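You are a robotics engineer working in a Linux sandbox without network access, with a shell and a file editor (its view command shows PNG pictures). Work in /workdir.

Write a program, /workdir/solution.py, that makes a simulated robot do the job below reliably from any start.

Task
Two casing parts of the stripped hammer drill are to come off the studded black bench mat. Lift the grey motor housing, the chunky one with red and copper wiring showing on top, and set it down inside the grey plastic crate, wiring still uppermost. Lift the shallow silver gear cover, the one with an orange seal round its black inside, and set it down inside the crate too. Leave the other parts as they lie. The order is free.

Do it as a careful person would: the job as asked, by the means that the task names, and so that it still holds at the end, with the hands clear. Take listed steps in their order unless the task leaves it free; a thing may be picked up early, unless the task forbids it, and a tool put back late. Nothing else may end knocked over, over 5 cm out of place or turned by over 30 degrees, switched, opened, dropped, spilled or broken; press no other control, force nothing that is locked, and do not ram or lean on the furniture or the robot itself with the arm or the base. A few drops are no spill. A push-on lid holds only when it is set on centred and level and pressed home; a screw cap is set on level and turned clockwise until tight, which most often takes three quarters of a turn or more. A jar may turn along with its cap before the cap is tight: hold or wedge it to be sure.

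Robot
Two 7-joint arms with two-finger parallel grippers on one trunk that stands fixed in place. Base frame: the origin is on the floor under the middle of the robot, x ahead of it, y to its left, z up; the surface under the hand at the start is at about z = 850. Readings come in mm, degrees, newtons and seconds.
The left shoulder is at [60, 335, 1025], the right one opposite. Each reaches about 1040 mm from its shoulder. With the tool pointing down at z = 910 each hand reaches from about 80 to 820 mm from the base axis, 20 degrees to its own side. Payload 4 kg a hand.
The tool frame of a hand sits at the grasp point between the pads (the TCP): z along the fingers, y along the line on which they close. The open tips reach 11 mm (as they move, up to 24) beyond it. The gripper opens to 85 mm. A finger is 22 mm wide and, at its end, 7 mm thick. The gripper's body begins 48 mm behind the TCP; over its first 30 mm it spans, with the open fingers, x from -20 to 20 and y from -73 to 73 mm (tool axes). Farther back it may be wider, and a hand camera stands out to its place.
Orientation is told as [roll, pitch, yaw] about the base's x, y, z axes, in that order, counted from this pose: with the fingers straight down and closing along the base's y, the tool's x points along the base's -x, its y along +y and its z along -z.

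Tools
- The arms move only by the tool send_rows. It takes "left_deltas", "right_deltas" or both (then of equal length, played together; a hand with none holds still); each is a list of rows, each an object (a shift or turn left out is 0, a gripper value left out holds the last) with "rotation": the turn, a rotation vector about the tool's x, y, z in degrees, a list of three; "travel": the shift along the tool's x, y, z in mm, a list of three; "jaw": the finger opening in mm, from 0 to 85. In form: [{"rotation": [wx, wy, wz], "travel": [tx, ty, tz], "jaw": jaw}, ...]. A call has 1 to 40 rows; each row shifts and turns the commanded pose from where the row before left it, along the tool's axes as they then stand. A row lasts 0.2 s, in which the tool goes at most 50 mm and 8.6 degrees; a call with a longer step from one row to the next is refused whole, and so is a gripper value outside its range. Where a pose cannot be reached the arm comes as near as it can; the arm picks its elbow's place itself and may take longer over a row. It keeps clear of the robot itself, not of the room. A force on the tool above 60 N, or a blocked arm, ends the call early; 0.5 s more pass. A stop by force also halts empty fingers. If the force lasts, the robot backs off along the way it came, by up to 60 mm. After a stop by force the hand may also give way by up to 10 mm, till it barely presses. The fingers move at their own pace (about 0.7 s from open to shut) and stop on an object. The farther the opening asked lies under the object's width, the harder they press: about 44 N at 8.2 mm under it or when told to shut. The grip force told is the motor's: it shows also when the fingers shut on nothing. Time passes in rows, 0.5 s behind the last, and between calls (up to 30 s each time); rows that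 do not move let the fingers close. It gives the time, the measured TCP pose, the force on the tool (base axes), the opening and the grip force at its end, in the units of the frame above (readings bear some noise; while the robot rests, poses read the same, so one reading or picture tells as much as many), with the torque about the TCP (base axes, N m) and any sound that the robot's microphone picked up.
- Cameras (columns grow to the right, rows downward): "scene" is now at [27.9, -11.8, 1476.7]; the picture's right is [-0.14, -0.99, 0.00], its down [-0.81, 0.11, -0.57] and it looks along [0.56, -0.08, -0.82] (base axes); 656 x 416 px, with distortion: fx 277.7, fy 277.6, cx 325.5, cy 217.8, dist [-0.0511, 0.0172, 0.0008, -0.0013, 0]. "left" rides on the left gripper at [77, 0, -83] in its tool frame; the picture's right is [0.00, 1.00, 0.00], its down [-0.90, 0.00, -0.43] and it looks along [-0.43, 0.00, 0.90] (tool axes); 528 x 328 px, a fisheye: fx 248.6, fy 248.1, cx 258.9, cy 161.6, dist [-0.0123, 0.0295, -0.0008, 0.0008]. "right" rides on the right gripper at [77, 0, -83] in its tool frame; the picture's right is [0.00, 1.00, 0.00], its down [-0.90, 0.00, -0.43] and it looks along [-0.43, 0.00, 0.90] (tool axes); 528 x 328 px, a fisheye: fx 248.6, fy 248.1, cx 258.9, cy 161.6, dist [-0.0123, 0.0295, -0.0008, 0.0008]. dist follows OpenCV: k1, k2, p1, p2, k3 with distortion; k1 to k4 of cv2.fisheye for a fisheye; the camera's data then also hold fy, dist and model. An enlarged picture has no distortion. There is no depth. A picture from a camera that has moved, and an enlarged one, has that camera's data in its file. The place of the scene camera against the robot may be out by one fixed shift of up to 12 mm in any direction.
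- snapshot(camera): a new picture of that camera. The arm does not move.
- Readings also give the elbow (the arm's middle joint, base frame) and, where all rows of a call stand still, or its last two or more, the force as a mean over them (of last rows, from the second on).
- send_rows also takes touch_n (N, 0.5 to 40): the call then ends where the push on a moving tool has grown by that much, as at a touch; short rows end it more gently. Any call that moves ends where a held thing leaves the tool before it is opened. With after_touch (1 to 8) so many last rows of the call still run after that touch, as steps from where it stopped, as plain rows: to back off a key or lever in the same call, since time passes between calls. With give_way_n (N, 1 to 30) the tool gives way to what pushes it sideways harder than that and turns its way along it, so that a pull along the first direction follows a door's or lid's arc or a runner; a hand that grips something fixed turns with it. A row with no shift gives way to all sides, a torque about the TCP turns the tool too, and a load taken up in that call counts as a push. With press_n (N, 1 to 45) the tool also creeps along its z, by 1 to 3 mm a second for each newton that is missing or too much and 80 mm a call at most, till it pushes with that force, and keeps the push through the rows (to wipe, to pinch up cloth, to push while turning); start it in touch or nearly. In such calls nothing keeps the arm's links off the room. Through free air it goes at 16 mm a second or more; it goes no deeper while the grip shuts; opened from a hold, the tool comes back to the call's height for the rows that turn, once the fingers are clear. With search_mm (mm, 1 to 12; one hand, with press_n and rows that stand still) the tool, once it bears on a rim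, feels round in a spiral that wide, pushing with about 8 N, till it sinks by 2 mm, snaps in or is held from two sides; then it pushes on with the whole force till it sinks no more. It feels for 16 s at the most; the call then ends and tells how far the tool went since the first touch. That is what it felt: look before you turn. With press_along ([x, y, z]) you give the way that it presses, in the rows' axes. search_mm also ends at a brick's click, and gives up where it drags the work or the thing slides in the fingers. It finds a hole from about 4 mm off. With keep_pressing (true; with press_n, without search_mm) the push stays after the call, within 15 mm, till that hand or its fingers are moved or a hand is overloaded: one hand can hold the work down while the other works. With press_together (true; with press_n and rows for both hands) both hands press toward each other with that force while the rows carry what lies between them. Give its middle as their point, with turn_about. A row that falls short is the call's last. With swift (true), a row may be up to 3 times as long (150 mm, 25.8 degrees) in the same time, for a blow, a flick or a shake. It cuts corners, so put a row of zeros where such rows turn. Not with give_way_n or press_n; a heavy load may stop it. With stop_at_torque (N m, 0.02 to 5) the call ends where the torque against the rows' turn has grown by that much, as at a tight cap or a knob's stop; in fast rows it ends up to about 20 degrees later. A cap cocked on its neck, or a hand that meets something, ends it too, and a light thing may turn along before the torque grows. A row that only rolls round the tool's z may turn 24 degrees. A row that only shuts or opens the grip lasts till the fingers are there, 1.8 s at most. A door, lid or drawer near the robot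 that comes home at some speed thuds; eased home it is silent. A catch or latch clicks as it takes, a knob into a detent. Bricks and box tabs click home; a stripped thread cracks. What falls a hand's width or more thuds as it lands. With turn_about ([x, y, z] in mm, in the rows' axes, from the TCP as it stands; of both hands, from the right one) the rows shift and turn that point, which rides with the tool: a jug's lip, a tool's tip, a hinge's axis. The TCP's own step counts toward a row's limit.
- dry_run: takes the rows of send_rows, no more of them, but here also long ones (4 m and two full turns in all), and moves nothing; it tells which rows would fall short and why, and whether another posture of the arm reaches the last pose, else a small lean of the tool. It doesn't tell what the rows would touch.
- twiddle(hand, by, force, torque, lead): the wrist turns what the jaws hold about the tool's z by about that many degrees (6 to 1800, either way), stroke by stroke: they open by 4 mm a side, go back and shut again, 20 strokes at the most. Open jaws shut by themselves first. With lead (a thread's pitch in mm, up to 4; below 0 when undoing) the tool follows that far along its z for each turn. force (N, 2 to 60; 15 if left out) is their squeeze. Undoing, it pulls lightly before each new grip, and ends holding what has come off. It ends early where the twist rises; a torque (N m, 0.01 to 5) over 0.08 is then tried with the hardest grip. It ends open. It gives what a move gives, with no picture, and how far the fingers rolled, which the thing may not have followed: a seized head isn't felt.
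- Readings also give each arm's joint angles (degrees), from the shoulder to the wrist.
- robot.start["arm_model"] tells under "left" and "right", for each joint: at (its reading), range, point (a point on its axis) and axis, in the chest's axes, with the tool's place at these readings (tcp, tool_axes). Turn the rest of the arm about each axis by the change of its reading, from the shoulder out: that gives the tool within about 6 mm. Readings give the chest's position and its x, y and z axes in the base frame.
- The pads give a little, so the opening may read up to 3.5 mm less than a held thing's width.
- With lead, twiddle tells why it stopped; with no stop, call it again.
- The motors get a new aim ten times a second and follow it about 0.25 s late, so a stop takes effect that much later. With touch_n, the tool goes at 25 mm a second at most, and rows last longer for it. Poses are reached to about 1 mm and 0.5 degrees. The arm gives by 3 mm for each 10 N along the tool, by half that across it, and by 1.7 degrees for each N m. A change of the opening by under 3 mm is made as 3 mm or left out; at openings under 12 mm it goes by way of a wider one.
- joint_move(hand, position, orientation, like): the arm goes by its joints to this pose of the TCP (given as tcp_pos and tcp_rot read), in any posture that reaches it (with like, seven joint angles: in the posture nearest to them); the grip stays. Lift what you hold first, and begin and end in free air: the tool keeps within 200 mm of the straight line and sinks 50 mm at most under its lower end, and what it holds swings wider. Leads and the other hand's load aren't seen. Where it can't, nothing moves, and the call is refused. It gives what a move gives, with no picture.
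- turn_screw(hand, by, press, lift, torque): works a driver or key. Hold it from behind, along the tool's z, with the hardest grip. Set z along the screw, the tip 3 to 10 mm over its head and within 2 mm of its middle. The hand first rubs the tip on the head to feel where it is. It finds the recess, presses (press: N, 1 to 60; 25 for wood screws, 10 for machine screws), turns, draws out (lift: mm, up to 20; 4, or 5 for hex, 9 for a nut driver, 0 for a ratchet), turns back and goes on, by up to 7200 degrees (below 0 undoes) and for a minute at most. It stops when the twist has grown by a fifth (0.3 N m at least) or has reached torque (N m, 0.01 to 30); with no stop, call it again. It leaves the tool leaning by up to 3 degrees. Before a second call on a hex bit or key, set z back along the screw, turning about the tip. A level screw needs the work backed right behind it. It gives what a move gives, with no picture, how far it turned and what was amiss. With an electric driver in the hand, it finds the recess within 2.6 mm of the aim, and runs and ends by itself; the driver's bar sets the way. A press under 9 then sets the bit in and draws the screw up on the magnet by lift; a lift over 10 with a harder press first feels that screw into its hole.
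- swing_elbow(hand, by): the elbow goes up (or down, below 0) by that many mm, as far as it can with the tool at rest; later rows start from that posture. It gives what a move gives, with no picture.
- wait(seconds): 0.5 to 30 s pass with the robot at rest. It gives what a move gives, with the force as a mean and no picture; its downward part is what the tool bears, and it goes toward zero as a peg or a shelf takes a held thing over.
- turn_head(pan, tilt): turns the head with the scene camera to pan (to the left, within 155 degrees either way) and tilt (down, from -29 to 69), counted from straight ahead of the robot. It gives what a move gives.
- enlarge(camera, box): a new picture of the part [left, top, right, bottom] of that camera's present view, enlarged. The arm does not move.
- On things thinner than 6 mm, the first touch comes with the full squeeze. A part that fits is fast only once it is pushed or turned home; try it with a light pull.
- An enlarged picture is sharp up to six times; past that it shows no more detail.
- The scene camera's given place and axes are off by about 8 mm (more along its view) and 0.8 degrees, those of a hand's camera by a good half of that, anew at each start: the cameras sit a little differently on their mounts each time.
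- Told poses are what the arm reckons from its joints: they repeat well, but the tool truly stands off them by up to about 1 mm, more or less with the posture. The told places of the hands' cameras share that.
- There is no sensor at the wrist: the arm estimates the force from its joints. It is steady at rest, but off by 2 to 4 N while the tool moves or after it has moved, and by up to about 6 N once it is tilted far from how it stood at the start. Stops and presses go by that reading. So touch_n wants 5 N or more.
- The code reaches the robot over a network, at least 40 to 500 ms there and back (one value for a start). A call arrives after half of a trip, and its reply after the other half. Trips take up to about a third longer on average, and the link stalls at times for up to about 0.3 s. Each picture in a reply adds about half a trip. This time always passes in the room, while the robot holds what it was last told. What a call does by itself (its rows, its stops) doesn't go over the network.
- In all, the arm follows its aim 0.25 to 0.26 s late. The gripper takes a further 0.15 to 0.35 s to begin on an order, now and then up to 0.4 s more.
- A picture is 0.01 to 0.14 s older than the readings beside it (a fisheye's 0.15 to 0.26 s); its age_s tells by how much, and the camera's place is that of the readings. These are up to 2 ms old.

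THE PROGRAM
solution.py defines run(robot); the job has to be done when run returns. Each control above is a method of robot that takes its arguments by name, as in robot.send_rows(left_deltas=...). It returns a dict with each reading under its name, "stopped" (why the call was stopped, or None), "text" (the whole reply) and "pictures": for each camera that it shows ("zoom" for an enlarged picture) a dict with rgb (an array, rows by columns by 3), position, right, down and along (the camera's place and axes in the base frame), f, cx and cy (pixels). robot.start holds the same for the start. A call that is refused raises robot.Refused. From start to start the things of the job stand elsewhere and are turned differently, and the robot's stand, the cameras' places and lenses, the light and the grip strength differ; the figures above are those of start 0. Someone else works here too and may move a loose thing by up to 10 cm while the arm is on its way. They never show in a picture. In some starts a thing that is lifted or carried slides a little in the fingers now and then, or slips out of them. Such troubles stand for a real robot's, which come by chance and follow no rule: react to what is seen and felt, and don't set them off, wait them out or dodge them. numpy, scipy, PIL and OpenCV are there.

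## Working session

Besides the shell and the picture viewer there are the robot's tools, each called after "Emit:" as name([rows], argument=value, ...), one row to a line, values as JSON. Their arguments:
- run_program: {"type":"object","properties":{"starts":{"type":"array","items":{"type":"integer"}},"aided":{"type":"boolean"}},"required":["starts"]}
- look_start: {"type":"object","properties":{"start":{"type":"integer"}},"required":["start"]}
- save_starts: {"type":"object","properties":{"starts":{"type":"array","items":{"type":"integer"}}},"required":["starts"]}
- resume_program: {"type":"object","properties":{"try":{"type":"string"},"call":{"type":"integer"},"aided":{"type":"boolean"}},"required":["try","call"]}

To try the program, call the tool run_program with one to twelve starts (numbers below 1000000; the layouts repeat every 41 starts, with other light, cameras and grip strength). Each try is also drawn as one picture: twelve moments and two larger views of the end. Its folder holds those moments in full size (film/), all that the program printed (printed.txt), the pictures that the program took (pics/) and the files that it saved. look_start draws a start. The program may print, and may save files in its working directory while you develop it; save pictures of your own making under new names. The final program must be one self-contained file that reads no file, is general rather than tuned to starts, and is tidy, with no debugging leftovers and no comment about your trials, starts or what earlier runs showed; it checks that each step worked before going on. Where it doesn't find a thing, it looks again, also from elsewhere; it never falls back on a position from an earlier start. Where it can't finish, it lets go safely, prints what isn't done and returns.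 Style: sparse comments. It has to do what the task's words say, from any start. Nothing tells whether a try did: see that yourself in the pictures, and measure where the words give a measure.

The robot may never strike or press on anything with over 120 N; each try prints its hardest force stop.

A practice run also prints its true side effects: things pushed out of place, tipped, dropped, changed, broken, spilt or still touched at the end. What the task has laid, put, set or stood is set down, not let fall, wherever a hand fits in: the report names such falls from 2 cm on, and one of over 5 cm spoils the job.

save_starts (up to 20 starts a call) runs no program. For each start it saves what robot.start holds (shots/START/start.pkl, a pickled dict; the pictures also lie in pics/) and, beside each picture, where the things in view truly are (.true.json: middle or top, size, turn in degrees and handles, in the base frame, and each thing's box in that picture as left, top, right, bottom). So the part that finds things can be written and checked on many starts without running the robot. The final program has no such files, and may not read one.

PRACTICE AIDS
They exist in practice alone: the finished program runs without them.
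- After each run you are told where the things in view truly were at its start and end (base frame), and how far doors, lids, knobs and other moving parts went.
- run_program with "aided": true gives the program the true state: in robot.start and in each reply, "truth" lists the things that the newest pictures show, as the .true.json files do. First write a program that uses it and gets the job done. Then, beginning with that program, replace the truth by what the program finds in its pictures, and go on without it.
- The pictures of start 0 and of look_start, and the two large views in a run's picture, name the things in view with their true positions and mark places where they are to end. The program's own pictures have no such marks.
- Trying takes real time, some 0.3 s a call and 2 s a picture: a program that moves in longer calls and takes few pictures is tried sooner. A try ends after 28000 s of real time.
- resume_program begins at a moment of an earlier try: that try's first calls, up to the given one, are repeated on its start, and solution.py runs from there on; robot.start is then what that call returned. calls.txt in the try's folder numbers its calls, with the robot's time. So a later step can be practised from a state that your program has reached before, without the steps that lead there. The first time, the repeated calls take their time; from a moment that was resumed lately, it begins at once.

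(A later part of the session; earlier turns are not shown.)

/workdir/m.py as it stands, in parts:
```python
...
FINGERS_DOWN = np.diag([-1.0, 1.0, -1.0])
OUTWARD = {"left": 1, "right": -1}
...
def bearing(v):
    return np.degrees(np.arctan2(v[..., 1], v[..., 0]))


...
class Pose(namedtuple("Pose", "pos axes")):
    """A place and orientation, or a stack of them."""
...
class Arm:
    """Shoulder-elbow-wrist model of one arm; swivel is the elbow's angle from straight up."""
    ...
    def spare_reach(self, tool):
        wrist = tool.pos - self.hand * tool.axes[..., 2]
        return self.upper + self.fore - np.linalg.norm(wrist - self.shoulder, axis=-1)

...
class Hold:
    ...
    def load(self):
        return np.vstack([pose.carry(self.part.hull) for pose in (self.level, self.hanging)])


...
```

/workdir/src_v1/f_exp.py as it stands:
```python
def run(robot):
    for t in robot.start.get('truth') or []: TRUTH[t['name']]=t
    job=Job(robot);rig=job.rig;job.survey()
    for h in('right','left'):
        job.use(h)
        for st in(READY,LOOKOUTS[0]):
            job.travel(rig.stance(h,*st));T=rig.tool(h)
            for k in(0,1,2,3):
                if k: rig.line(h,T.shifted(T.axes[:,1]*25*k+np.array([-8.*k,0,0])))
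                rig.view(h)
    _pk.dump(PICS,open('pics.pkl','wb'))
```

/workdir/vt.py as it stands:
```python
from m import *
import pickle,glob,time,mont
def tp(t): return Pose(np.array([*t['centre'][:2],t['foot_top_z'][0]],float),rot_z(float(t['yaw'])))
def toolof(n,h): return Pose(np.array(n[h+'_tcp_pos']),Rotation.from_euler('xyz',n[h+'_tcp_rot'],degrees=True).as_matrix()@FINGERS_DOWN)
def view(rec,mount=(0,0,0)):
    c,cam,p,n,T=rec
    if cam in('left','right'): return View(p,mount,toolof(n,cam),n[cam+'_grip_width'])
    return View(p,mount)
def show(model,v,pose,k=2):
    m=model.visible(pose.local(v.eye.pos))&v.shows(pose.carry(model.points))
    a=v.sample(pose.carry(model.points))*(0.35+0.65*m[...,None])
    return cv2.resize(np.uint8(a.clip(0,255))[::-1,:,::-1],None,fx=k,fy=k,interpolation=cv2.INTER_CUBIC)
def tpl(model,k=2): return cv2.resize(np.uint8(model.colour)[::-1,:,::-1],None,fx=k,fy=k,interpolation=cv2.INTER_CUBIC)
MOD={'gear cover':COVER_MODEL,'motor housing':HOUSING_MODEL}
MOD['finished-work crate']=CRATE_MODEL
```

Emit:
run_program(starts=[91,97,113,118])

```text
start 91: the program ran to its end; ended at 568 s after 267 calls; force stops 0; side effects: motor housing was dropped, not set down; motor housing was let fall 18 cm into its place; picture: runs/040_start91/film.png
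truly, at the start (base frame, mm): motor housing middle [872.0, 186.0, 894.0], turned -90.0 degrees; parts crate top [459.0, -384.0, 862.0], turned 12.0 degrees; gear cover middle [914.0, -141.0, 865.0], turned -165.0 degrees; finished-work crate middle [459.0, -384.0, 935.0], turned 12.0 degrees; hammer cord middle [630.0, 426.0, 862.0]; small digital scale tare button middle [439.0, 635.0, 759.0], slid to -0.0 (shut 0.0, open 2.0); face gear middle [455.0, -660.0, 857.0], turned -90.0 degrees; hammer plug middle [587.0, 265.0, 866.0], turned -60.0 degrees; press ram middle [740.0, -620.0, 1042.0], slid to 0.0 (shut 0.0, open 32.0)
truly, at the end (base frame, mm): motor housing middle [416.0, -421.0, 906.0], turned -149.0 degrees; parts crate top [459.0, -384.0, 862.0], turned 12.0 degrees; gear cover middle [543.0, -363.0, 877.0], turned -67.0 degrees; scorched armature middle [370.0, -850.0, 871.0], turned -90.0 degrees; grease brush middle [295.0, -870.0, 858.0], turned -90.0 degrees; new armature middle [445.0, -850.0, 871.0], turned -90.0 degrees; face gear middle [455.0, -660.0, 857.0], turned -90.0 degrees
truly, parts that move: small digital scale tare button slides from 0 (shut) to 2 (open) mm: -0 at the start, -0 to -0 on the way, -0 at the end; press ram slides from 0 (shut) to 32 (open) mm: 0 at the start, 0 to 0 on the way, 0 at the end; crank gear in the case turns from 0 (shut) to 360 (open) degrees: -0 at the start, -0 to -0 on the way, -0 at the end; hammer armature turns from 0 (shut) to 360 (open) degrees: -0 at the start, -0 to -0 on the way, -0 at the end; bit case lid turns from 0 (shut) to 170 (open) degrees: -0 at the start, -0 to -0 on the way, -0 at the end; press lever turns from 0 (shut) to 140 (open) degrees: -0 at the start, -0 to -0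 on the way, -0 at the end; ball bearing started in its seat slides from 0 (shut) to 6 (open) mm: 0 at the start, 0 to 0 on the way, 0 at the end; sander switch slides from 0 (shut) to 7 (open) mm: 0 at the start, 0 to 0 on the way, 0 at the end
gear cover: stopped in row 19 (right hand): the held thing left the tool; the commanded pose is now the measured one
motor housing: stopped in row 4 (left hand): the held thing left the tool; the commanded pose is now the measured one
motor housing: the motor housing has slid in the fingers
motor housing: stopped in row 1 (right hand): the held thing left the tool; the commanded pose is now the measured one
motor housing: stopped in row 9 (right hand): the held thing left the tool; the commanded pose is now the measured one
The gear cover and the motor housing stand in the crate.

start 97: the program ran to its end; ended at 1 s after 1 calls; force stops 0; side effects: none; picture: runs/040_start97/film.png
truly, at the start (base frame, mm): motor housing middle [822.0, 136.0, 894.0], turned -90.0 degrees; parts crate top [437.0, -452.0, 862.0], turned 9.0 degrees; gear cover middle [828.0, -146.0, 865.0], turned -90.0 degrees; crank gear in the case middle [564.0, 56.0, 917.0], turned to -0.0 degrees (shut 0.0, open 360.0); hammer gear case middle [620.0, -44.0, 894.0], turned -67.0 degrees; hammer armature middle [646.0, 109.0, 893.0], turned to -0.0 degrees (shut 0.0, open 360.0); finished-work crate middle [437.0, -452.0, 935.0], turned 9.0 degrees; flange screw middle [742.0, -6.0, 856.0], turned 94.0 degrees; hammer plug middle [537.0, 216.0, 866.0], turned -60.0 degrees; flange screw middle [767.0, -37.0, 856.0], turned 178.0 degrees; flange screw middle [791.0, 36.0, 856.0], turned -150.0 degrees; long hex bolt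 middle [718.0, 234.0, 856.0], turned -116.0 degrees; ribbed clamp block middle [759.0, 227.0, 858.0], turned -90.0 degrees; 160 mm driver bit middle [885.0, 2.0, 853.0], turned 87.0 degrees; motor cover middle [875.0, -13.0, 873.0], turned -90.0 degrees; press ram middle [690.0, -670.0, 1042.0], slid to 0.0 (shut 0.0, open 32.0)
truly, at the end (base frame, mm): motor housing middle [822.0, 136.0, 894.0], turned -90.0 degrees; parts crate top [437.0, -452.0, 862.0], turned 9.0 degrees; gear cover middle [828.0, -146.0, 865.0], turned -90.0 degrees; crank gear in the case middle [564.0, 56.0, 917.0], turned to -0.0 degrees (shut 0.0, open 360.0); finished-work crate middle [437.0, -452.0, 935.0], turned 9.0 degrees; hammer gear case middle [620.0, -44.0, 894.0], turned -67.0 degrees; hammer armature middle [646.0, 109.0, 893.0], turned to -0.0 degrees (shut 0.0, open 360.0); flange screw middle [742.0, -6.0, 856.0], turned 94.0 degrees; hammer plug middle [537.0, 216.0, 866.0], turned -60.0 degrees; flange screw middle [767.0, -37.0, 856.0], turned 178.0 degrees; flange screw middle [791.0, 36.0, 856.0], turned -150.0 degrees; long hex bolt middle [718.0, 234.0, 856.0], turned -116.0 degrees; press ram middle [690.0, -670.0, 1042.0], slid to 0.0 (shut 0.0, open 32.0); ribbed clamp block middle [759.0, 227.0, 858.0], turned -90.0 degrees; 160 mm driver bit middle [885.0, 2.0, 853.0], turned 87.0 degrees
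truly, parts that move: crank gear in the case turns from 0 (shut) to 360 (open) degrees: -0 at the start, -0 to -0 on the way, -0 at the end; hammer armature turns from 0 (shut) to 360 (open) degrees: -0 at the start, -0 to -0 on the way, -0 at the end; press ram slides from 0 (shut) to 32 (open) mm: 0 at the start, 0 to 0 on the way, 0 at the end
the arm fell short
Not done: the gear cover was not seen standing in the crate.
Not done: the motor housing was not seen standing in the crate.

start 113: the program ran to its end; ended at 358 s after 169 calls; force stops 0; side effects: none; picture: runs/040_start113/film.png
truly, at the start (base frame, mm): motor housing middle [872.0, 186.0, 894.0], turned -90.0 degrees; parts crate top [497.0, -397.0, 862.0], turned 10.0 degrees; gear cover middle [907.0, -137.0, 865.0], turned 166.0 degrees; hammer cord middle [630.0, 426.0, 862.0]; finished-work crate middle [497.0, -397.0, 935.0], turned 10.0 degrees; small digital scale tare button middle [439.0, 635.0, 759.0], slid to -0.0 (shut 0.0, open 2.0); small digital scale middle [525.0, 690.0, 749.0], turned -90.0 degrees; cord clamp middle [704.0, 380.0, 853.0], turned -90.0 degrees; hammer plug middle [587.0, 265.0, 866.0], turned -60.0 degrees; oval bearing flange middle [789.0, 359.0, 856.0], turned -90.0 degrees; wired suppressor middle [815.0, 395.0, 857.0], turned -90.0 degrees
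truly, at the end (base frame, mm): motor housing middle [584.0, 408.0, 902.0], turned -99.0 degrees; parts crate top [497.0, -397.0, 862.0], turned 10.0 degrees; gear cover middle [586.0, -355.0, 877.0], turned 111.0 degrees; hammer cord middle [630.0, 426.0, 861.0]; cord clamp middle [704.0, 380.0, 853.0], turned -90.0 degrees; hammer plug middle [587.0, 266.0, 866.0], turned -60.0 degrees; 22 mm case screw middle [758.0, 385.0, 854.0], turned -22.0 degrees; 24 mm case screw middle [758.0, 368.0, 854.0], turned -143.0 degrees; 27 mm case screw middle [752.0, 345.0, 854.0], turned 81.0 degrees; oval bearing flange middle [789.0, 359.0, 856.0], turned -90.0 degrees; long hex bolt middle [768.0, 283.0, 856.0], turned -116.0 degrees; wired suppressor middle [815.0, 395.0, 857.0], turned -90.0 degrees; hammer armature middle [696.0, 159.0, 893.0], turned to -0.0 degrees (shut 0.0, open 360.0); ribbed clamp block middle [809.0, 277.0, 858.0], turned -90.0 degrees; rubber grommet middle [844.0, 364.0, 857.0], turned -62.0 degrees; crank gear in the case middle [614.0, 106.0, 917.0], turned to -0.0 degrees (shut 0.0, open 360.0)
truly, parts that move: small digital scale tare button slides from 0 (shut) to 2 (open) mm: -0 at the start, -0 to -0 on the way, -0 at the end; crank gear in the case turns from 0 (shut) to 360 (open) degrees: -0 at the start, -0 to -0 on the way, -0 at the end; hammer armature turns from 0 (shut) to 360 (open) degrees: -0 at the start, -0 to -0 on the way, -0 at the end; bit case lid turns from 0 (shut) to 170 (open) degrees: -0 at the start, -0 to -0 on the way, -0 at the end; press ram slides from 0 (shut) to 32 (open) mm: 0 at the start, 0 to 0 on the way, 0 at the end; press lever turns from 0 (shut) to 140 (open) degrees: -0 at the start, -0 to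 -0 on the way, -0 at the end; ball bearing started in its seat slides from 0 (shut) to 6 (open) mm: 0 at the start, 0 to 0 on the way, 0 at the end; sander switch slides from 0 (shut) to 7 (open) mm: 0 at the start, 0 to 0 on the way, 0 at the end
motor housing: stopped in row 4 (left hand): the held thing left the tool; the commanded pose is now the measured one
motor housing: the motor housing has slid in the fingers
motor housing: there is no clear way for the arm
motor housing: there is no clear way for the arm
motor housing: there is no clear way for the arm
motor housing: there is no clear way for the arm
motor housing: there is no clear way for the arm
motor housing: there is no clear way for the arm
motor housing: there is no clear way for the arm
motor housing: there is no clear way for the arm
motor housing: there is no clear way for the arm
motor housing: there is no clear way for the arm
motor housing: there is no clear way for the arm
motor housing: there is no clear way for the arm
motor housing: there is no clear way for the arm
motor housing: there is no clear way for the arm
there is no clear way for the arm
Not done: the gear cover was not seen standing in the crate.
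Not done: the motor housing was not seen standing in the crate.

start 118: the program ran to its end; ended at 1075 s after 538 calls; force stops 0; side effects: none; picture: runs/040_start118/film.png
truly, at the start (base frame, mm): motor housing middle [872.0, 186.0, 894.0], turned -90.0 degrees; parts crate top [406.0, -349.0, 862.0], turned 2.0 degrees; gear cover middle [930.0, -117.0, 865.0], turned -175.0 degrees; finished-work crate middle [406.0, -349.0, 935.0], turned 2.0 degrees; hammer cord middle [630.0, 426.0, 862.0]; small digital scale tare button middle [439.0, 635.0, 759.0], slid to -0.0 (shut 0.0, open 2.0); small digital scale middle [525.0, 690.0, 749.0], turned -90.0 degrees; cord clamp middle [704.0, 380.0, 853.0], turned -90.0 degrees; hammer plug middle [587.0, 265.0, 866.0], turned -60.0 degrees; face gear middle [455.0, -660.0, 857.0], turned -90.0 degrees; press ram middle [740.0, -620.0, 1042.0], slid to 0.0 (shut 0.0, open 32.0)
truly, at the end (base frame, mm): motor housing middle [341.0, -344.0, 906.0], turned -171.0 degrees; gear cover middle [499.0, -322.0, 877.0], turned 92.0 degrees; scorched armature middle [370.0, -850.0, 871.0], turned -90.0 degrees; grease brush middle [295.0, -870.0, 858.0], turned -90.0 degrees; new armature middle [445.0, -850.0, 871.0], turned -90.0 degrees; face gear middle [455.0, -660.0, 857.0], turned -90.0 degrees
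truly, parts that move: small digital scale tare button slides from 0 (shut) to 2 (open) mm: -0 at the start, -0 to -0 on the way, -0 at the end; press ram slides from 0 (shut) to 32 (open) mm: 0 at the start, 0 to 0 on the way, 0 at the end; crank gear in the case turns from 0 (shut) to 360 (open) degrees: -0 at the start, -0 to -0 on the way, -0 at the end; hammer armature turns from 0 (shut) to 360 (open) degrees: -0 at the start, -0 to -0 on the way, -0 at the end; bit case lid turns from 0 (shut) to 170 (open) degrees: -0 at the start, -0 to -0 on the way, -0 at the end; press lever turns from 0 (shut) to 140 (open) degrees: -0 at the start, -0 to -0 on the way, -0 at the end; ball bearing started in its seat slides from 0 (shut) to 6 (open) mm: 0 at the start, 0 to 0 on the way, 0 at the end; degreaser spray trigger turns from 0 (shut) to 20 (open) degrees: -0 at the start, -0 to -0 on the way, -0 at the end
gear cover: stopped in row 4 (right hand): the held thing left the tool; the commanded pose is now the measured one
gear cover: the gear cover has slid in the fingers
gear cover: the gear cover has slid in the fingers
gear cover: stopped in row 2 (right hand): the held thing left the tool; the commanded pose is now the measured one
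gear cover: stopped in row 14 (right hand): the arm was blocked (upper arm on something outside); the commanded pose is now the measured one
stopped in row 1 (right hand): the arm was blocked (upper arm on something outside); the commanded pose is now the measured one
gear cover: the gear cover has slid in the fingers
gear cover: the gear cover has slid in the fingers
gear cover: the gear cover has slid in the fingers
gear cover: the gear cover has slid in the fingers
gear cover: stopped in row 4 (right hand): the held thing left the tool; the commanded pose is now the measured one
gear cover: stopped in row 5 (right hand): the held thing left the tool; the commanded pose is now the measured one
gear cover: stopped in row 2 (right hand): the held thing left the tool; the commanded pose is now the measured one
gear cover: stopped in row 4 (right hand): the held thing left the tool; the commanded pose is now the measured one
motor housing: the motor housing has slid in the fingers
stopped in row 9 (left hand): the held thing left the tool; the commanded pose is now the measured one
motor housing: stopped in row 4 (left hand): the held thing left the tool; the commanded pose is now the measured one
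motor housing: stopped in row 3 (right hand): the held thing left the tool; the commanded pose is now the measured one
motor housing: stopped in row 4 (right hand): the held thing left the tool; the commanded pose is now the measured one
motor housing: stopped in row 1 (right hand): the held thing left the tool; the commanded pose is now the measured one
The gear cover and the motor housing stand in the crate.
```

```bash
cd /workdir; ls runs/040_start91 runs/040_start91/pics | head -30; cat runs/040_start97/calls.txt; head -c 1500 runs/040_start91/calls.txt
```

```text
runs/040_start91:
calls.txt
film
film.png
pics
printed.txt
solution.py

runs/040_start91/pics:
000_left.json
000_left.png
000_right.json
000_right.png
000_scene.json
000_scene.png
008_scene.json
008_scene.png
013_left.json
013_left.png
015_left.json
015_left.png
017_left.json
017_left.png
021_left.json
021_left.png
023_left.json
023_left.png
025_left.json
025_left.png
029_left.json
1 1.1 s send_rows
1 0.9 s send_rows
2 9.1 s joint_move
3 10.1 s send_rows
4 18.6 s joint_move
5 19.8 s turn_head
6 19.8 s snapshot
7 30.9 s joint_move
8 32.2 s joint_move
9 33.0 s send_rows
10 33.0 s snapshot
11 34.0 s send_rows
12 34.1 s snapshot
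13 34.8 s send_rows
14 34.9 s snapshot
15 39.9 s joint_move
16 40.7 s send_rows
17 40.7 s snapshot
18 41.9 s send_rows
19 41.9 s snapshot
20 42.7 s send_rows
21 42.8 s snapshot
22 48.8 s joint_move
23 49.5 s send_rows
24 49.6 s snapshot
25 50.5 s send_rows
26 50.6 s snapshot
27 51.6 s send_rows
28 51.7 s snapshot
29 53.4 s snapshot
30 66.0 s joint_move
31 70.1 s joint_move
32 74.2 s joint_move
33 75.5 s joint_move
34 76.3 s send_rows
35 76.3 s snapshot
36 77.5 s send_rows
37 77.5 s snapshot
38 78.3 s send_rows
39 78.3 s snapshot
40 82.8 s joint_move
41 83.6 s send_rows
42 83.7 s snapshot
43 84.6 s send_rows
44 84.7 s snapshot
45 85.7 s send_rows
46 85.7 s snapshot
47 91.6 s joint_move
48 92.4 s send_rows
49 92.4 s snapshot
50 93.4 s send_rows
51 93.5 s snapshot
52 94.4 s send_rows
53 94.4 s snapshot
54 96.1 s snapshot
55 107.6 s joint_move
56 107.7 s snapshot
57 120.1 s joint_move
58 121.7 s send_rows
59 123.5 s send_rows
60 123.6 s snapshot
61 127.4 s send_rows
62 127.5 s snapshot
63 130.3 s send_rows
64 130.4 s snapshot
65 131.3 s snapshot
66 134.3 s send_rows
67 134.3 s snapshot
68 144.8 s send_rows
69 148.4 s send_rows
70 149.3 s send_rows
71 150.6 s send_rows
72 151.8 s send_rows
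73 153.3 s send_rows
74 153.4 s snapshot
75 160.2 s joint_move
76 
```

View /workdir/runs/040_start91/film.png

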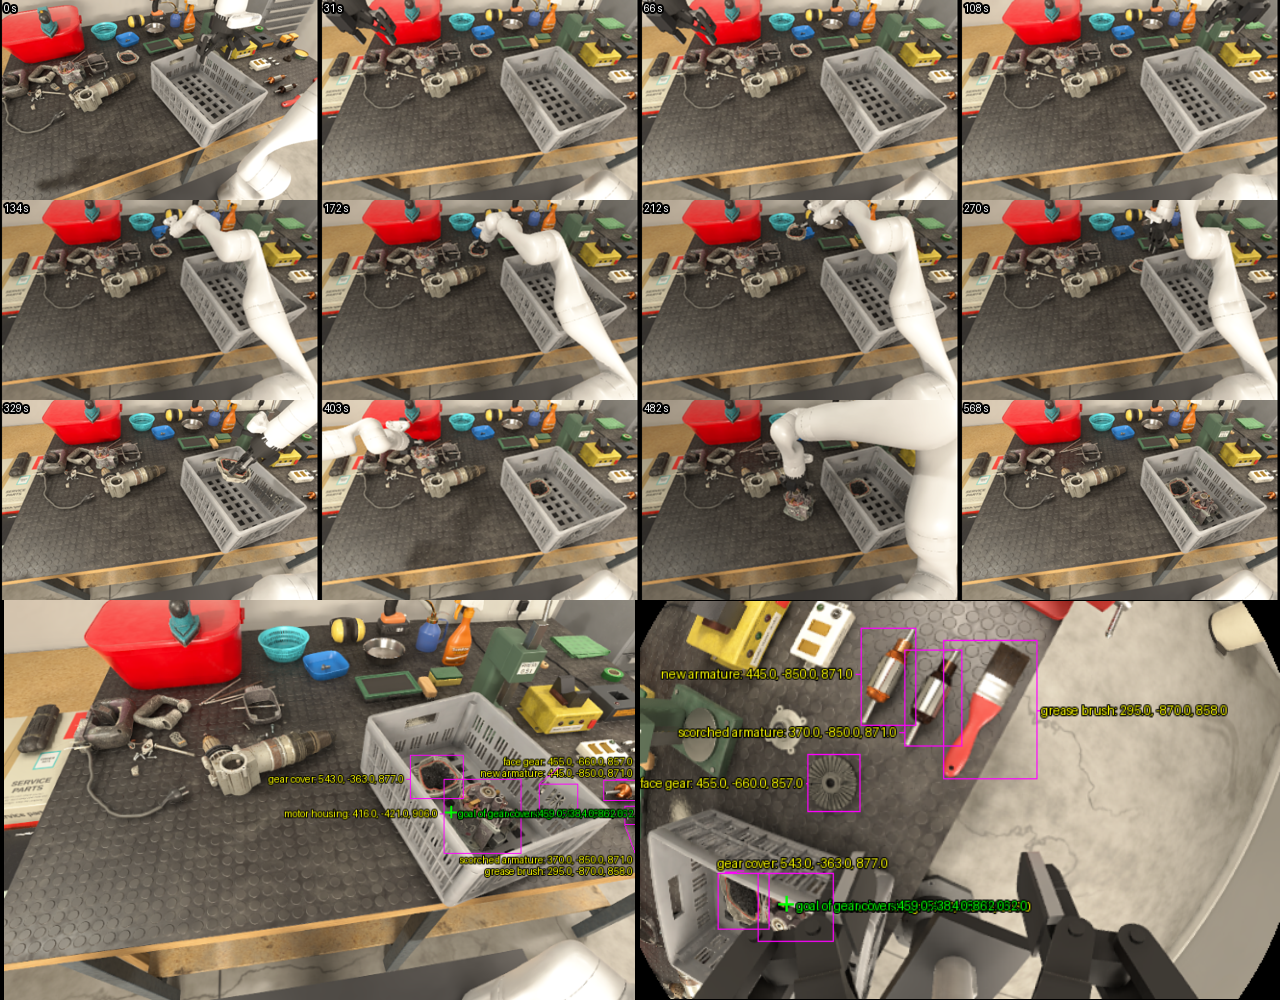

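```bash
cd /workdir && tail -45 runs/040_start91/calls.txt | tr '\n' ';'; ls runs/040_start91/pics | grep png | tail -16; cat runs/040_start91/pics/$(ls runs/040_start91/pics | grep json | tail -1)
```

```text
223 482.2 s send_rows;224 482.2 s snapshot;225 485.7 s send_rows;226 487.0 s send_rows;227 488.5 s send_rows;228 489.6 s send_rows;229 489.7 s snapshot;230 494.0 s joint_move;231 494.7 s send_rows;232 494.8 s snapshot;233 497.5 s send_rows;234 497.5 s snapshot;235 498.8 s send_rows;236 502.3 s send_rows;237 503.0 s send_rows;238 504.7 s send_rows;239 504.7 s snapshot;240 508.2 s send_rows;241 509.0 s send_rows;242 509.0 s snapshot;243 512.9 s send_rows;244 513.0 s snapshot;245 514.0 s snapshot;246 521.7 s send_rows;247 523.3 s send_rows;248 523.3 s snapshot;249 536.4 s joint_move;250 537.2 s send_rows;251 537.2 s snapshot;252 539.9 s send_rows;253 539.9 s snapshot;254 541.3 s send_rows;255 544.8 s send_rows;256 545.6 s send_rows;257 547.5 s send_rows;258 547.6 s snapshot;259 549.5 s send_rows;260 553.0 s send_rows;261 554.1 s send_rows;262 556.0 s send_rows;263 556.1 s snapshot;264 560.4 s joint_move;265 560.4 s snapshot;266 563.5 s joint_move;267 567.5 s joint_move;248_right.png
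250_right.png
256_right.png
261_right.png
264_right.png
266_right.png
271_right.png
275_right.png
277_right.png
278_scene.png
281_right.png
284_right.png
286_right.png
292_right.png
297_right.png
299_right.png
{"position": [517.4, -387.7, 1325.6], "right": [-0.1287, -0.9916, -0.0029], "down": [-0.9874, 0.1279, 0.0935], "along": [-0.0924, 0.0149, -0.9957], "f": 248.6, "cx": 258.9, "cy": 161.6, "fy": 248.1, "dist": [-0.0123, 0.0295, -0.0008, 0.0008], "model": "fisheye", "age_s": 0.242}
```

```bash
cd /workdir && ls shots | tr '\n' ' '; cat lg.py | head -30; cat t8.py
```

```text
0 1 10 11 12 13 14 15 16 17 18 19 2 21 22 23 24 25 26 27 28 29 3 30 31 32 33 34 35 36 37 38 39 4 5 6 7 8 9 import sys,re
# compact log: lg.py run t0 t1 [mode]
d,t0,t1=sys.argv[1],float(sys.argv[2]),float(sys.argv[3]);mode=sys.argv[4] if len(sys.argv)>4 else ''
t=0
for l in open(f'runs/{d}/log.txt'):
    m=re.match(r'([\d.]+) ',l)
    if m: t=float(m[1])
    if not t0<=t<=t1: continue
    l=l.rstrip()
    if ' pic ' in l:
        if 'p' not in mode: continue
        l=re.sub(r", \('finis.*",'',l)
    if l.startswith('   rest'): continue
    if 's' in mode and not re.search(r'choose|check_hold|held|stopped|REFUSED|spot_',l): continue
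    if 'q' not in mode: l=re.sub(r'q \[.*?\]','',l)
    l=l.replace('send_rows','rows').replace('joint_move','jm').replace('the force on the tool changed by as much as was asked','TOUCH').replace(', ',',')
    l=re.sub(r'(\d{2,})\.\d(?=[,\]])',r'\1',l);l=re.sub(r'\((left|right) hand\)','',l);l=re.sub(r'; the( comm.*?)?(?=\[|$)','',l)
    print(l[:175])
from vt import *
import sys
P=pickle.load(open(sys.argv[1]+'/pics.pkl','rb'))
mont.mont([P[int(i)][2]['rgb'][...,::-1].copy() for i in sys.argv[2:]],3,'v/a.png',1.1)
```

```bash
cd /workdir && cat src/f_exp.py; python - <<'E'
import pickle,numpy as np,glob
from m import *
for i in sorted(map(int,[g.split('/')[1] for g in glob.glob('shots/*')])):
    s=pickle.load(open(f'shots/{i}/start.pkl','rb'))
    print(i,*[(np.round(s[h+'_tcp_pos']).astype(int).tolist(),np.round(s[h+'_joint angles']).astype(int).tolist(),round(float(Arm(s,h).spare_reach(Pose(np.array([*s[h+'_tcp_pos'][:2],1200]),FINGERS_DOWN))))) for h in OUTWARD])
print(Arm(s,'left').limits.tolist())
E
```

```text
def run(robot):
    for t in robot.start.get('truth') or []: TRUTH[t['name']]=t
    job=Job(robot);rig=job.rig
    try:
        for hand, arm in rig.arms.items():
            rig.line(hand, rig.tool(hand).shifted(max(1200 - rig.tool(hand).pos[2], 1) * UP), step=40)
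            rig.swing(hand, arm.inverse(rig.stance(hand, *PARKED)))
        job.crate=on_mat(_tp(_N[2]))
        job.bench=Relief(np.zeros(Relief.PLACES.shape[:2]))
        job.note(HOUSING,_tp(_N[0]));job.use('left')
        J=rig.jaws
        for ask in (47.5,48.5,48.5,49.5):
            rig.jaws=lambda h,o:J(h,o or ask)
            job.misses=[];job.take(HOUSING);T=job.tool
            try:
                rig.line('left',drawn_back(T.shifted(35*UP),16),step=12);rig.view('left')
                rig.line('left',drawn_back(T.shifted(90*UP),16),step=36);rig.view('left')
                rig.line('left',drawn_back(T.shifted(35*UP),16),step=36);rig.view('left')
                rig.try_line('left',T,T.shifted(-10*UP),step=4,touch_n=15)
            except Trouble as e: print(ask,e)
            job.release();job.find(HOUSING)
    except Trouble as e: print(e)
    _pk.dump(PICS,open('pics.pkl','wb'))
0 ([473, 561, 1057], [-4, 26, 42, 77, -17, 84, -136], 58) ([387, -249, 1124], [-50, 23, -92, 87, 23, 93, 139], 145)
1 ([470, 571, 1037], [-5, 26, 41, 79, -17, 80, -134], 56) ([416, -350, 1105], [115, -36, 76, 91, 35, 97, 142], 133)
2 ([458, 587, 1075], [-6, 26, 45, 74, -18, 87, -131], 57) ([393, -238, 1146], [-25, 7, -47, 83, 5, 92, 159], 140)
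3 ([480, 551, 1096], [-6, 24, 37, 70, -14, 90, -140], 57) ([450, -422, 1156], [32, 18, 67, 74, -17, 98, -149], 106)
4 ([543, 18, 1087], [27, 40, -17, 43, 11, 98, 142], -17) ([410, -356, 1152], [113, -32, 76, 83, 32, 103, 148], 137)
5 ([373, 487, 1160], [8, 5, 39, 82, -3, 94, -149], 137) ([427, -338, 1086], [120, -39, 76, 93, 38, 97, 138], 127)
6 ([471, 565, 1060], [-4, 25, 41, 76, -17, 84, -136], 58) ([392, -240, 1126], [-46, 22, -88, 86, 22, 93, 140], 141)
7 ([466, 576, 1036], [-10, 25, 33, 79, -14, 80, -137], 56) ([386, -249, 1124], [-50, 22, -91, 88, 22, 92, 140], 145)
8 ([459, 587, 1038], [-13, 25, 31, 79, -13, 80, -136], 57) ([487, -352, 1066], [41, 26, 68, 85, -23, 86, -153], 89)
9 ([375, 34, 1057], [36, 18, -10, 84, 3, 79, 134], 86) ([509, -435, 1060], [24, 29, 62, 79, -25, 87, -144], 66)
10 ([466, 576, 1038], [-9, 26, 36, 79, -15, 80, -135], 57) ([451, -376, 1104], [48, 23, 82, 85, -23, 91, -147], 111)
11 ([541, 56, 1101], [23, 36, -16, 47, 10, 98, 145], -1) ([434, -328, 1082], [-53, 36, -95, 89, 36, 94, 140], 123)
12 ([381, 468, 1144], [7, 5, 34, 84, -3, 92, -153], 138) ([466, -420, 1094], [30, 20, 62, 83, -18, 88, -149], 97)
13 ([365, 502, 1138], [-5, 5, 28, 85, -2, 91, -148], 137) ([449, -306, 1072], [-46, 28, -78, 88, 27, 86, 148], 113)
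14 ([460, 13, 1167], [39, 30, 2, 45, -1, 106, 142], 31) ([513, -412, 1062], [30, 31, 68, 79, -28, 89, -143], 67)
15 ([460, -15, 1166], [40, 33, -1, 39, 0, 108, 139], 18) ([434, -445, 1104], [36, 20, 77, 86, -20, 90, -140], 112)
16 ([369, 495, 1156], [1, 5, 33, 82, -3, 94, -148], 137) ([356, -292, 1163], [114, -30, 63, 88, 28, 104, 134], 166)
17 ([456, 593, 1038], [-18, 24, 25, 79, -10, 79, -137], 56) ([401, -225, 1161], [-26, 11, -53, 78, 8, 95, 154], 133)
18 ([541, 45, 1076], [22, 37, -19, 50, 11, 94, 143], -5) ([438, -321, 1081], [-52, 32, -88, 88, 32, 90, 145], 121)
19 ([468, 571, 1108], [-6, 25, 41, 68, -16, 92, -136], 57) ([466, -280, 1072], [-38, 28, -71, 85, 26, 86, 147], 101)
21 ([368, 495, 1152], [4, 5, 36, 83, -3, 93, -148], 138) ([442, -405, 1093], [45, 22, 82, 88, -22, 89, -143], 114)
22 ([473, 562, 1088], [-12, 23, 28, 72, -11, 88, -142], 57) ([470, -415, 1073], [32, 22, 64, 86, -20, 85, -147], 95)
23 ([470, 567, 1071], [-4, 26, 43, 75, -17, 86, -135], 57) ([442, -316, 1068], [-50, 32, -85, 90, 31, 88, 145], 118)
24 ([475, 559, 1060], [-5, 25, 38, 76, -15, 84, -138], 57) ([390, -243, 1135], [-47, 22, -89, 85, 22, 94, 140], 142)
25 ([461, 585, 1037], [-15, 24, 27, 79, -11, 79, -138], 57) ([465, -283, 1086], [-40, 30, -77, 82, 29, 90, 145], 102)
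26 ([456, 593, 1075], [-12, 24, 36, 74, -14, 86, -134], 57) ([438, -324, 1071], [122, -36, 83, 93, 36, 92, 140], 121)
27 ([477, 558, 1037], [-3, 26, 41, 80, -17, 80, -136], 56) ([458, -428, 1065], [27, 18, 56, 88, -15, 81, -149], 100)
28 ([541, 46, 1091], [25, 37, -14, 47, 8, 97, 145], -4) ([367, -277, 1154], [113, -24, 71, 89, 23, 99, 140], 159)
29 ([472, 567, 1037], [-6, 26, 38, 79, -16, 80, -136], 56) ([426, -339, 1072], [120, -40, 76, 95, 39, 95, 137], 128)
30 ([479, 551, 1066], [1, 27, 48, 75, -20, 86, -135], 57) ([396, -371, 1151], [26, 3, 36, 85, -2, 93, -170], 144)
31 ([478, 554, 1075], [3, 28, 53, 74, -22, 89, -133], 57) ([420, -345, 1139], [116, -30, 80, 84, 30, 100, 148], 131)
32 ([365, 501, 1142], [-2, 5, 31, 85, -2, 91, -147], 138) ([463, -285, 1065], [-41, 33, -80, 86, 32, 88, 141], 104)
33 ([377, 475, 1154], [-6, 4, 21, 82, -2, 94, -153], 138) ([426, -338, 1127], [118, -33, 79, 86, 33, 99, 145], 128)
34 ([473, 562, 1075], [-7, 24, 36, 74, -14, 86, -138], 57) ([367, -277, 1164], [112, -23, 71, 87, 22, 100, 142], 159)
35 ([474, 563, 1037], [-12, 24, 27, 79, -11, 79, -141], 56) ([499, -397, 1073], [25, 23, 51, 80, -18, 85, -154], 78)
36 ([472, 565, 1114], [-10, 24, 34, 67, -13, 93, -140], 57) ([471, -414, 1058], [33, 24, 67, 88, -22, 83, -146], 94)
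37 ([474, 563, 1090], [-4, 25, 43, 71, -17, 90, -136], 57) ([472, -413, 1078], [29, 20, 58, 85, -17, 85, -151], 94)
38 ([376, 479, 1157], [7, 5, 36, 82, -3, 94, -151], 138) ([430, -333, 1078], [121, -40, 77, 93, 39, 96, 137], 126)
39 ([474, 561, 1088], [2, 28, 54, 72, -22, 91, -132], 57) ([429, -334, 1073], [121, -41, 77, 94, 39, 95, 136], 126)
[[-175.0, 175.0], [-126.0, 126.0], [-175.0, 175.0], [2.0, 145.0], [-175.0, 175.0], [-117.0, 117.0], [-175.0, 175.0]]
```

View /workdir/runs/040_start113/film.png

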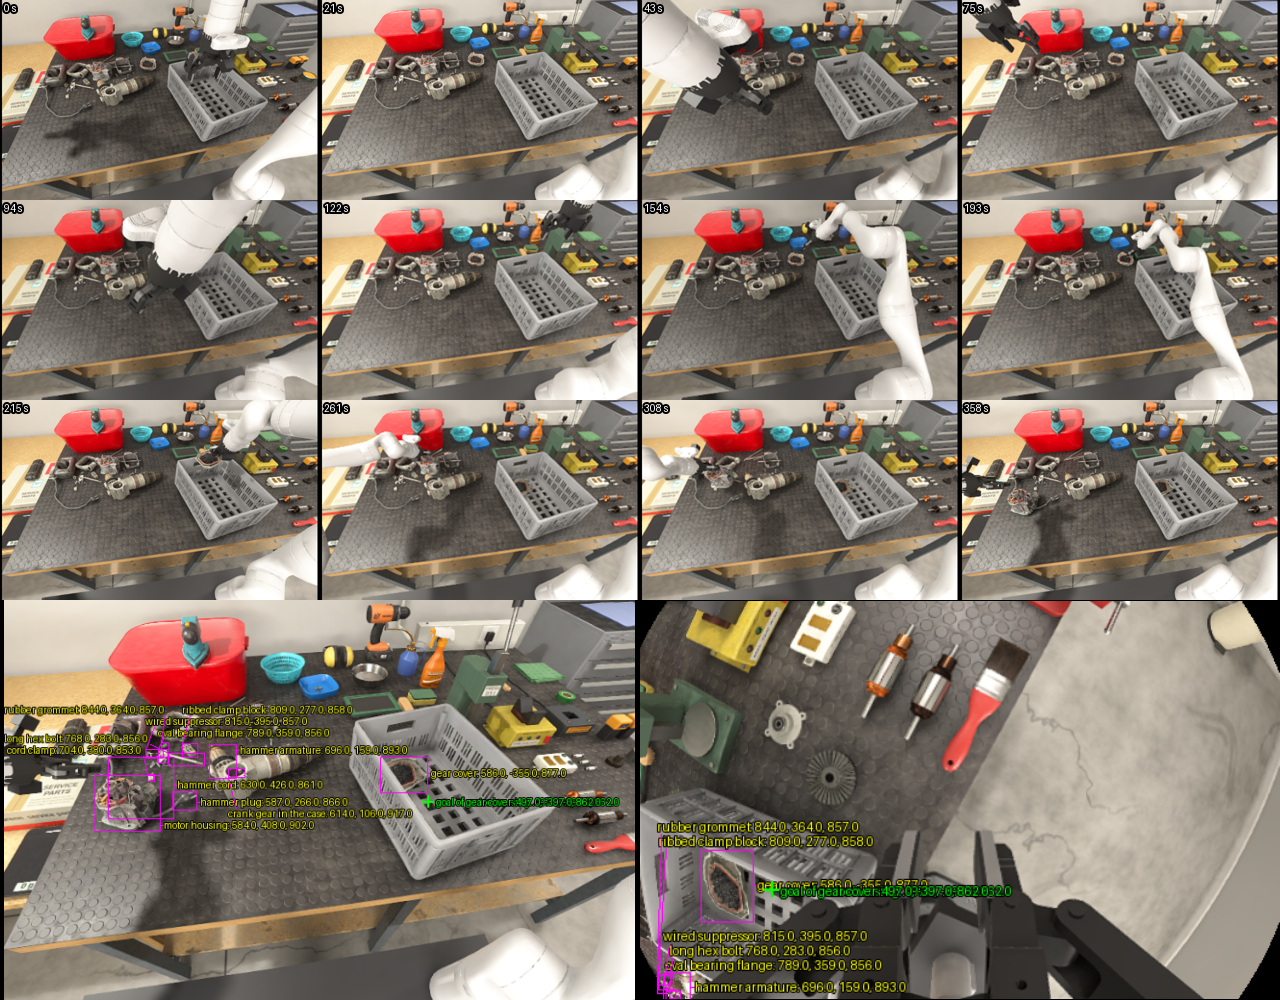

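Emit:
save_starts(starts=[97])

```text
shots/97: start.pkl, pics/000_scene.true.json, pics/000_right.true.json, pics/000_left.true.json
```

```bash
cd /workdir && python - <<'E'
import pickle,numpy as np,glob,json
from m import *
s=pickle.load(open(f'shots/97/start.pkl','rb'))
print(*[(np.round(s[h+'_tcp_pos']).astype(int).tolist(),np.round(s[h+'_joint angles']).astype(int).tolist(),round(float(Arm(s,h).spare_reach(Pose(np.array([*s[h+'_tcp_pos'][:2],1200]),FINGERS_DOWN))))) for h in OUTWARD])
print(s['chest position'])
def tool(p):
    j=json.load(open(p));ax=np.column_stack([j[k] for k in('right','down','along')])
    cam=np.array([[0,1,0],[-0.9,0,-0.43],[-0.43,0,0.9]]).T
    A=ax@cam.T;pos=np.array(j['position'])-A@[77,0,-83]
    return Pose(pos,A)
for run in ('040_start113',):
  for p in sorted(glob.glob(f'runs/{run}/pics/*.json'))[-26:]:
    if 'scene' in p: continue
    t=tool(p);print(p[-14:],np.round(t.pos),round(180-t.tilt),round(bearing(t.axes[:,2])))
E
tail -70 runs/040_start113/calls.txt | tr '\n' ';'
```

```text
([543, -14, 1093], [35, 43, -1, 34, 1, 103, 144], -31) ([400, -367, 1149], [66, 13, 91, 85, -13, 95, -155], 142)
[-0.0, 0.1, 1024.8]
/128_left.json [ 804.  202. 1022.] 52 -15
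/131_left.json [871. 193. 969.] 52 -14
/136_left.json [869. 194. 943.] 52 -14
/141_left.json [ 854.  198. 1015.] 52 -15
/144_left.json [ 803.  208. 1023.] 50 -11
/146_left.json [866. 194. 969.] 50 -11
/152_left.json [864. 195. 943.] 50 -12
/155_left.json [ 849.  199. 1046.] 50 -12
/157_left.json [ 698.  332. 1007.] 50 -12
/160_left.json [ 698.  332. 1011.] 51 -12
/162_left.json [ 572.  426. 1004.] 51 -29
/165_left.json [574. 425. 960.] 51 -29
/168_left.json [ 572.  426. 1000.] 51 -29
/172_left.json [ 573.  426. 1039.] 51 -29
/174_left.json [ 572.  426. 1040.] 51 -29
/176_left.json [ 572.  426. 1040.] 51 -29
/178_left.json [ 572.  426. 1040.] 51 -29
/180_left.json [ 572.  426. 1040.] 51 -29
/182_left.json [ 572.  426. 1040.] 51 -29
/184_left.json [ 572.  426. 1040.] 51 -29
/187_left.json [ 572.  426. 1040.] 51 -29
/189_left.json [ 572.  426. 1040.] 51 -29
/191_left.json [ 572.  426. 1040.] 51 -29
/193_left.json [ 572.  426. 1040.] 51 -29
/195_left.json [ 572.  426. 1040.] 51 -29
/197_left.json [ 572.  426. 1040.] 51 -29
100 249.6 s snapshot;101 253.4 s send_rows;102 253.7 s snapshot;103 256.5 s send_rows;104 256.7 s snapshot;105 257.6 s snapshot;106 261.0 s send_rows;107 261.2 s snapshot;108 262.9 s send_rows;109 266.6 s send_rows;110 267.5 s send_rows;111 269.5 s send_rows;112 269.7 s snapshot;113 274.5 s send_rows;114 276.0 s send_rows;115 277.3 s send_rows;116 277.5 s snapshot;117 280.0 s joint_move;118 281.0 s send_rows;119 281.2 s snapshot;120 284.4 s send_rows;121 284.7 s snapshot;122 286.3 s send_rows;123 290.1 s send_rows;124 291.3 s send_rows;125 293.1 s send_rows;126 293.3 s snapshot;127 298.1 s send_rows;128 299.4 s send_rows;129 299.7 s snapshot;130 303.3 s send_rows;131 303.5 s snapshot;132 307.9 s send_rows;133 308.1 s snapshot;134 312.1 s send_rows;135 312.3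 s snapshot;136 315.1 s send_rows;137 318.4 s send_rows;138 318.6 s snapshot;139 321.4 s send_rows;140 322.7 s send_rows;141 322.9 s snapshot;142 325.6 s send_rows;143 326.9 s send_rows;144 327.3 s snapshot;145 329.9 s send_rows;146 330.2 s snapshot;147 332.8 s send_rows;148 333.0 s snapshot;149 335.2 s send_rows;150 335.4 s snapshot;151 337.5 s send_rows;152 337.7 s snapshot;153 339.8 s send_rows;154 340.1 s snapshot;155 342.1 s send_rows;156 342.3 s snapshot;157 344.3 s send_rows;158 344.5 s snapshot;159 346.4 s send_rows;160 346.6 s snapshot;161 348.6 s send_rows;162 348.8 s snapshot;163 350.8 s send_rows;164 351.0 s snapshot;165 353.1 s send_rows;166 353.4 s snapshot;167 355.5 s send_rows;168 355.7 s snapshot;169 357.9 s send_rows;
```

```bash
cd /workdir && python - <<'E'
import pickle,numpy as np,glob,json
from m import *
def tool(p):
    j=json.load(open(p));ax=np.column_stack([j[k] for k in('right','down','along')])
    cam=np.array([[0,1,0],[-0.9,0,-0.43],[-0.43,0,0.9]]).T
    A=ax@cam.T;pos=np.array(j['position'])-A@[77,0,-83]
    return Pose(pos,A)
calls=[l.split() for l in open('runs/040_start118/calls.txt')]
snaps=[c for c in calls if c[3]=='snapshot']
ps=sorted(glob.glob('runs/040_start118/pics/*.json'))[3:]
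print(len(snaps),len(ps))
for c,p in list(zip(snaps,ps))[16:110]:
    if 'scene' in p: print(c[0],c[1],'scene');continue
    t=tool(p);print(c[0],c[1],p[-14:-5],np.round(t.pos).astype(int),round(180-t.tilt),round(bearing(t.axes[:,2])),end=' | ')
E
```

```text
169 169
46 87.0 055_right [ 330 -104 1226] 22 40 | 49 93.8 059_right [ 618  -97 1120] 50 15 | 51 95.0 061_right [ 646 -146 1121] 50 16 | 53 96.6 063_right [ 659 -169 1120] 50 15 | 54 98.4 064_right [ 659 -169 1120] 50 15 | 56 110.9 068_right [ 423 -341 1221] 20 -2 | 60 126.3 073_right [ 898 -164  974] 50 26 | 62 130.6 076_right [ 898 -163  973] 50 26 | 64 133.5 078_right [ 897 -165  973] 50 26 | 65 134.5 079_right [ 897 -164  973] 50 26 | 67 137.8 082_right [ 958 -127  920] 50 26 | 74 156.8 091_right [ 958 -127  971] 51 26 | 77 173.4 095_right [ 898 -146  974] 50 17 | 79 176.2 097_right [ 958 -129  919] 50 17 | 86 196.4 105_right [ 959 -127  977] 50 18 | 90 204.5 110_right [ 893 -125  972] 52 -1 | 92 207.4 112_right [ 957 -129  919] 52 -2 | 99 228.4 120_right [ 958 -128  975] 52 -1 | 104 248.3 126_right [ 894 -161  968] 54 23 | 106 251.4 128_right [ 957 -133  919] 54 23 | 111 258.5 134_right [ 956 -132  892] 54 23 | 115 265.6 138_right [ 956 -133  975] 54 23 | 118 269.1 141_right [ 900 -161  974] 50 24 | 120 272.1 144_right [ 958 -136  920] 50 23 | 125 279.3 149_right [ 959 -136  893] 50 24 | 128 285.1 152_right [ 958 -136  978] 50 24 | 130 289.6 155_right [ 958 -136  992] 51 24 | 132 292.8 157_right [ 958 -136  992] 50 25 | 137 302.0 162_right [ 958 -136  975] 50 24 | 140 306.9 166_right [ 899 -162  974] 50 23 | 142 310.1 168_right [ 958 -136  920] 50 23 | 147 317.4 173_right [ 958 -136  892] 50 24 | 150 323.7 177_right [ 959 -135  978] 50 23 | 152 328.3 179_right [ 959 -135  991] 50 23 | 154 330.9 181_right [ 958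 -136  987] 51 23 | 159 340.6 187_right [ 958 -135  976] 50 24 | 162 344.8 190_right [ 899 -162  974] 50 24 | 164 348.0 192_right [ 957 -136  919] 50 22 | 169 355.8 197_right [ 959 -135  892] 50 23 | 174 364.6 203_right [ 959 -136 1025] 51 23 | 177 379.1 206_right [ 910 -164  969] 54 4 | 179 382.1 209_right [ 980 -161  919] 54 4 | 186 393.1 216_right [ 980 -161  975] 54 4 | 189 397.7 219_right [ 909 -167  972] 52 5 | 191 400.8 221_right [ 976 -162  919] 52 4 | 196 409.1 227_right [ 977 -161  892] 52 5 | 199 415.2 230_right [ 977 -161  965] 52 5 | 205 428.1 237_right [ 800 -301 1000] 51 62 | 212 454.1 245_right [ 799 -309 1001] 20 28 | 214 457.5 247_right [ 827 -297  921] 20 28 | 221 468.2 254_right [ 826 -297  970] 20 27 | 224 477.1 258_right [ 800 -335  996] 30 54 | 226 480.0 260_right [ 824 -301  922] 30 54 | 231 487.4 265_right [ 825 -300  895] 30 54 | 234 492.2 268_right [ 825 -299  952] 30 55 | 236 496.5 270_right [ 684 -423 1079] 30 -29 | 237 497.6 scene
239 500.4 273_right [ 684 -423 1065] 31 -30 | 241 504.4 275_right [ 808 -291  977] 31 -4 | 246 514.1 280_right [ 808 -291  975] 30 -4 | 249 521.8 283_right [ 788 -290 1003] 17 -4 | 251 524.6 286_right [ 811 -292  922] 17 -6 | 256 532.1 291_right [ 812 -291  894] 17 -4 | 259 537.0 294_right [ 813 -290  952] 17 -5 | 261 541.8 296_right [ 670 -427 1103] 17 -34 | 262 543.7 scene
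264 546.7 299_right [ 671 -427 1109] 17 -34 | 266 551.2 301_right [ 811 -291  973] 17 -3 | 271 560.2 306_right [ 810 -292  975] 17 -3 | 274 567.2 309_right [ 786 -289 1003] 17 -4 | 276 570.1 311_right [ 810 -291  922] 16 -5 | 281 577.3 317_right [ 811 -291  894] 17 -3 | 284 582.4 320_right [ 811 -292  955] 17 -3 | 286 586.7 322_right [ 669 -427 1099] 17 -33 | 287 588.4 scene
289 591.0 325_right [ 670 -426 1106] 17 -33 | 291 595.4 327_right [ 811 -292  971] 18 -3 | 296 604.2 332_right [ 810 -291  975] 17 -3 | 299 610.7 335_right [ 786 -289 1003] 17 -3 | 301 613.6 337_right [ 808 -292  921] 17 -3 | 306 620.8 343_right [ 810 -291  895] 17 -4 | 309 625.7 346_right [ 810 -291  953] 17 -4 | 311 630.0 348_right [ 669 -427 1101] 17 -32 | 312 631.3 scene
314 634.2 351_right [ 669 -427 1108] 17 -34 | 316 638.7 353_right [ 810 -292  973] 17 -4 | 321 647.8 358_right [ 809 -293  975] 17 -4 | 324 654.4 361_right [ 785 -291 1003] 17 -4 | 326 657.3 363_right [ 809 -293  921] 17 -4 | 331 664.8 369_right [ 809 -293  894] 17 -4 | 335 671.6 373_right [ 809 -293  975] 17 -5 | 338 678.0 376_right [ 784 -295 1003] 17 -6 | 340 681.0 378_right [ 808 -297  921] 17 -5 | 345 688.1 383_right [ 808 -296  894] 17 -5 | 
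```

```bash
cd /workdir && cat > pm.py <<'E'
import sys,cv2,glob,numpy as np
run=sys.argv[1];ims=[]
for k in sys.argv[2:]:
    p=glob.glob(f'runs/{run}/pics/{int(k):03d}_*.png')[0];im=cv2.resize(cv2.imread(p),(528,328));cv2.putText(im,k,(4,16),0,0.6,(0,255,255),2);ims.append(im)
while len(ims)%3: ims.append(np.zeros_like(ims[0]))
cv2.imwrite('v/a.png',np.vstack([np.hstack(ims[i:i+3]) for i in range(0,len(ims),3)]))
E
python pm.py 040_start118 149 152 155 291 294 296 299 320 322 230 237 271
```

```text
(no output)
```

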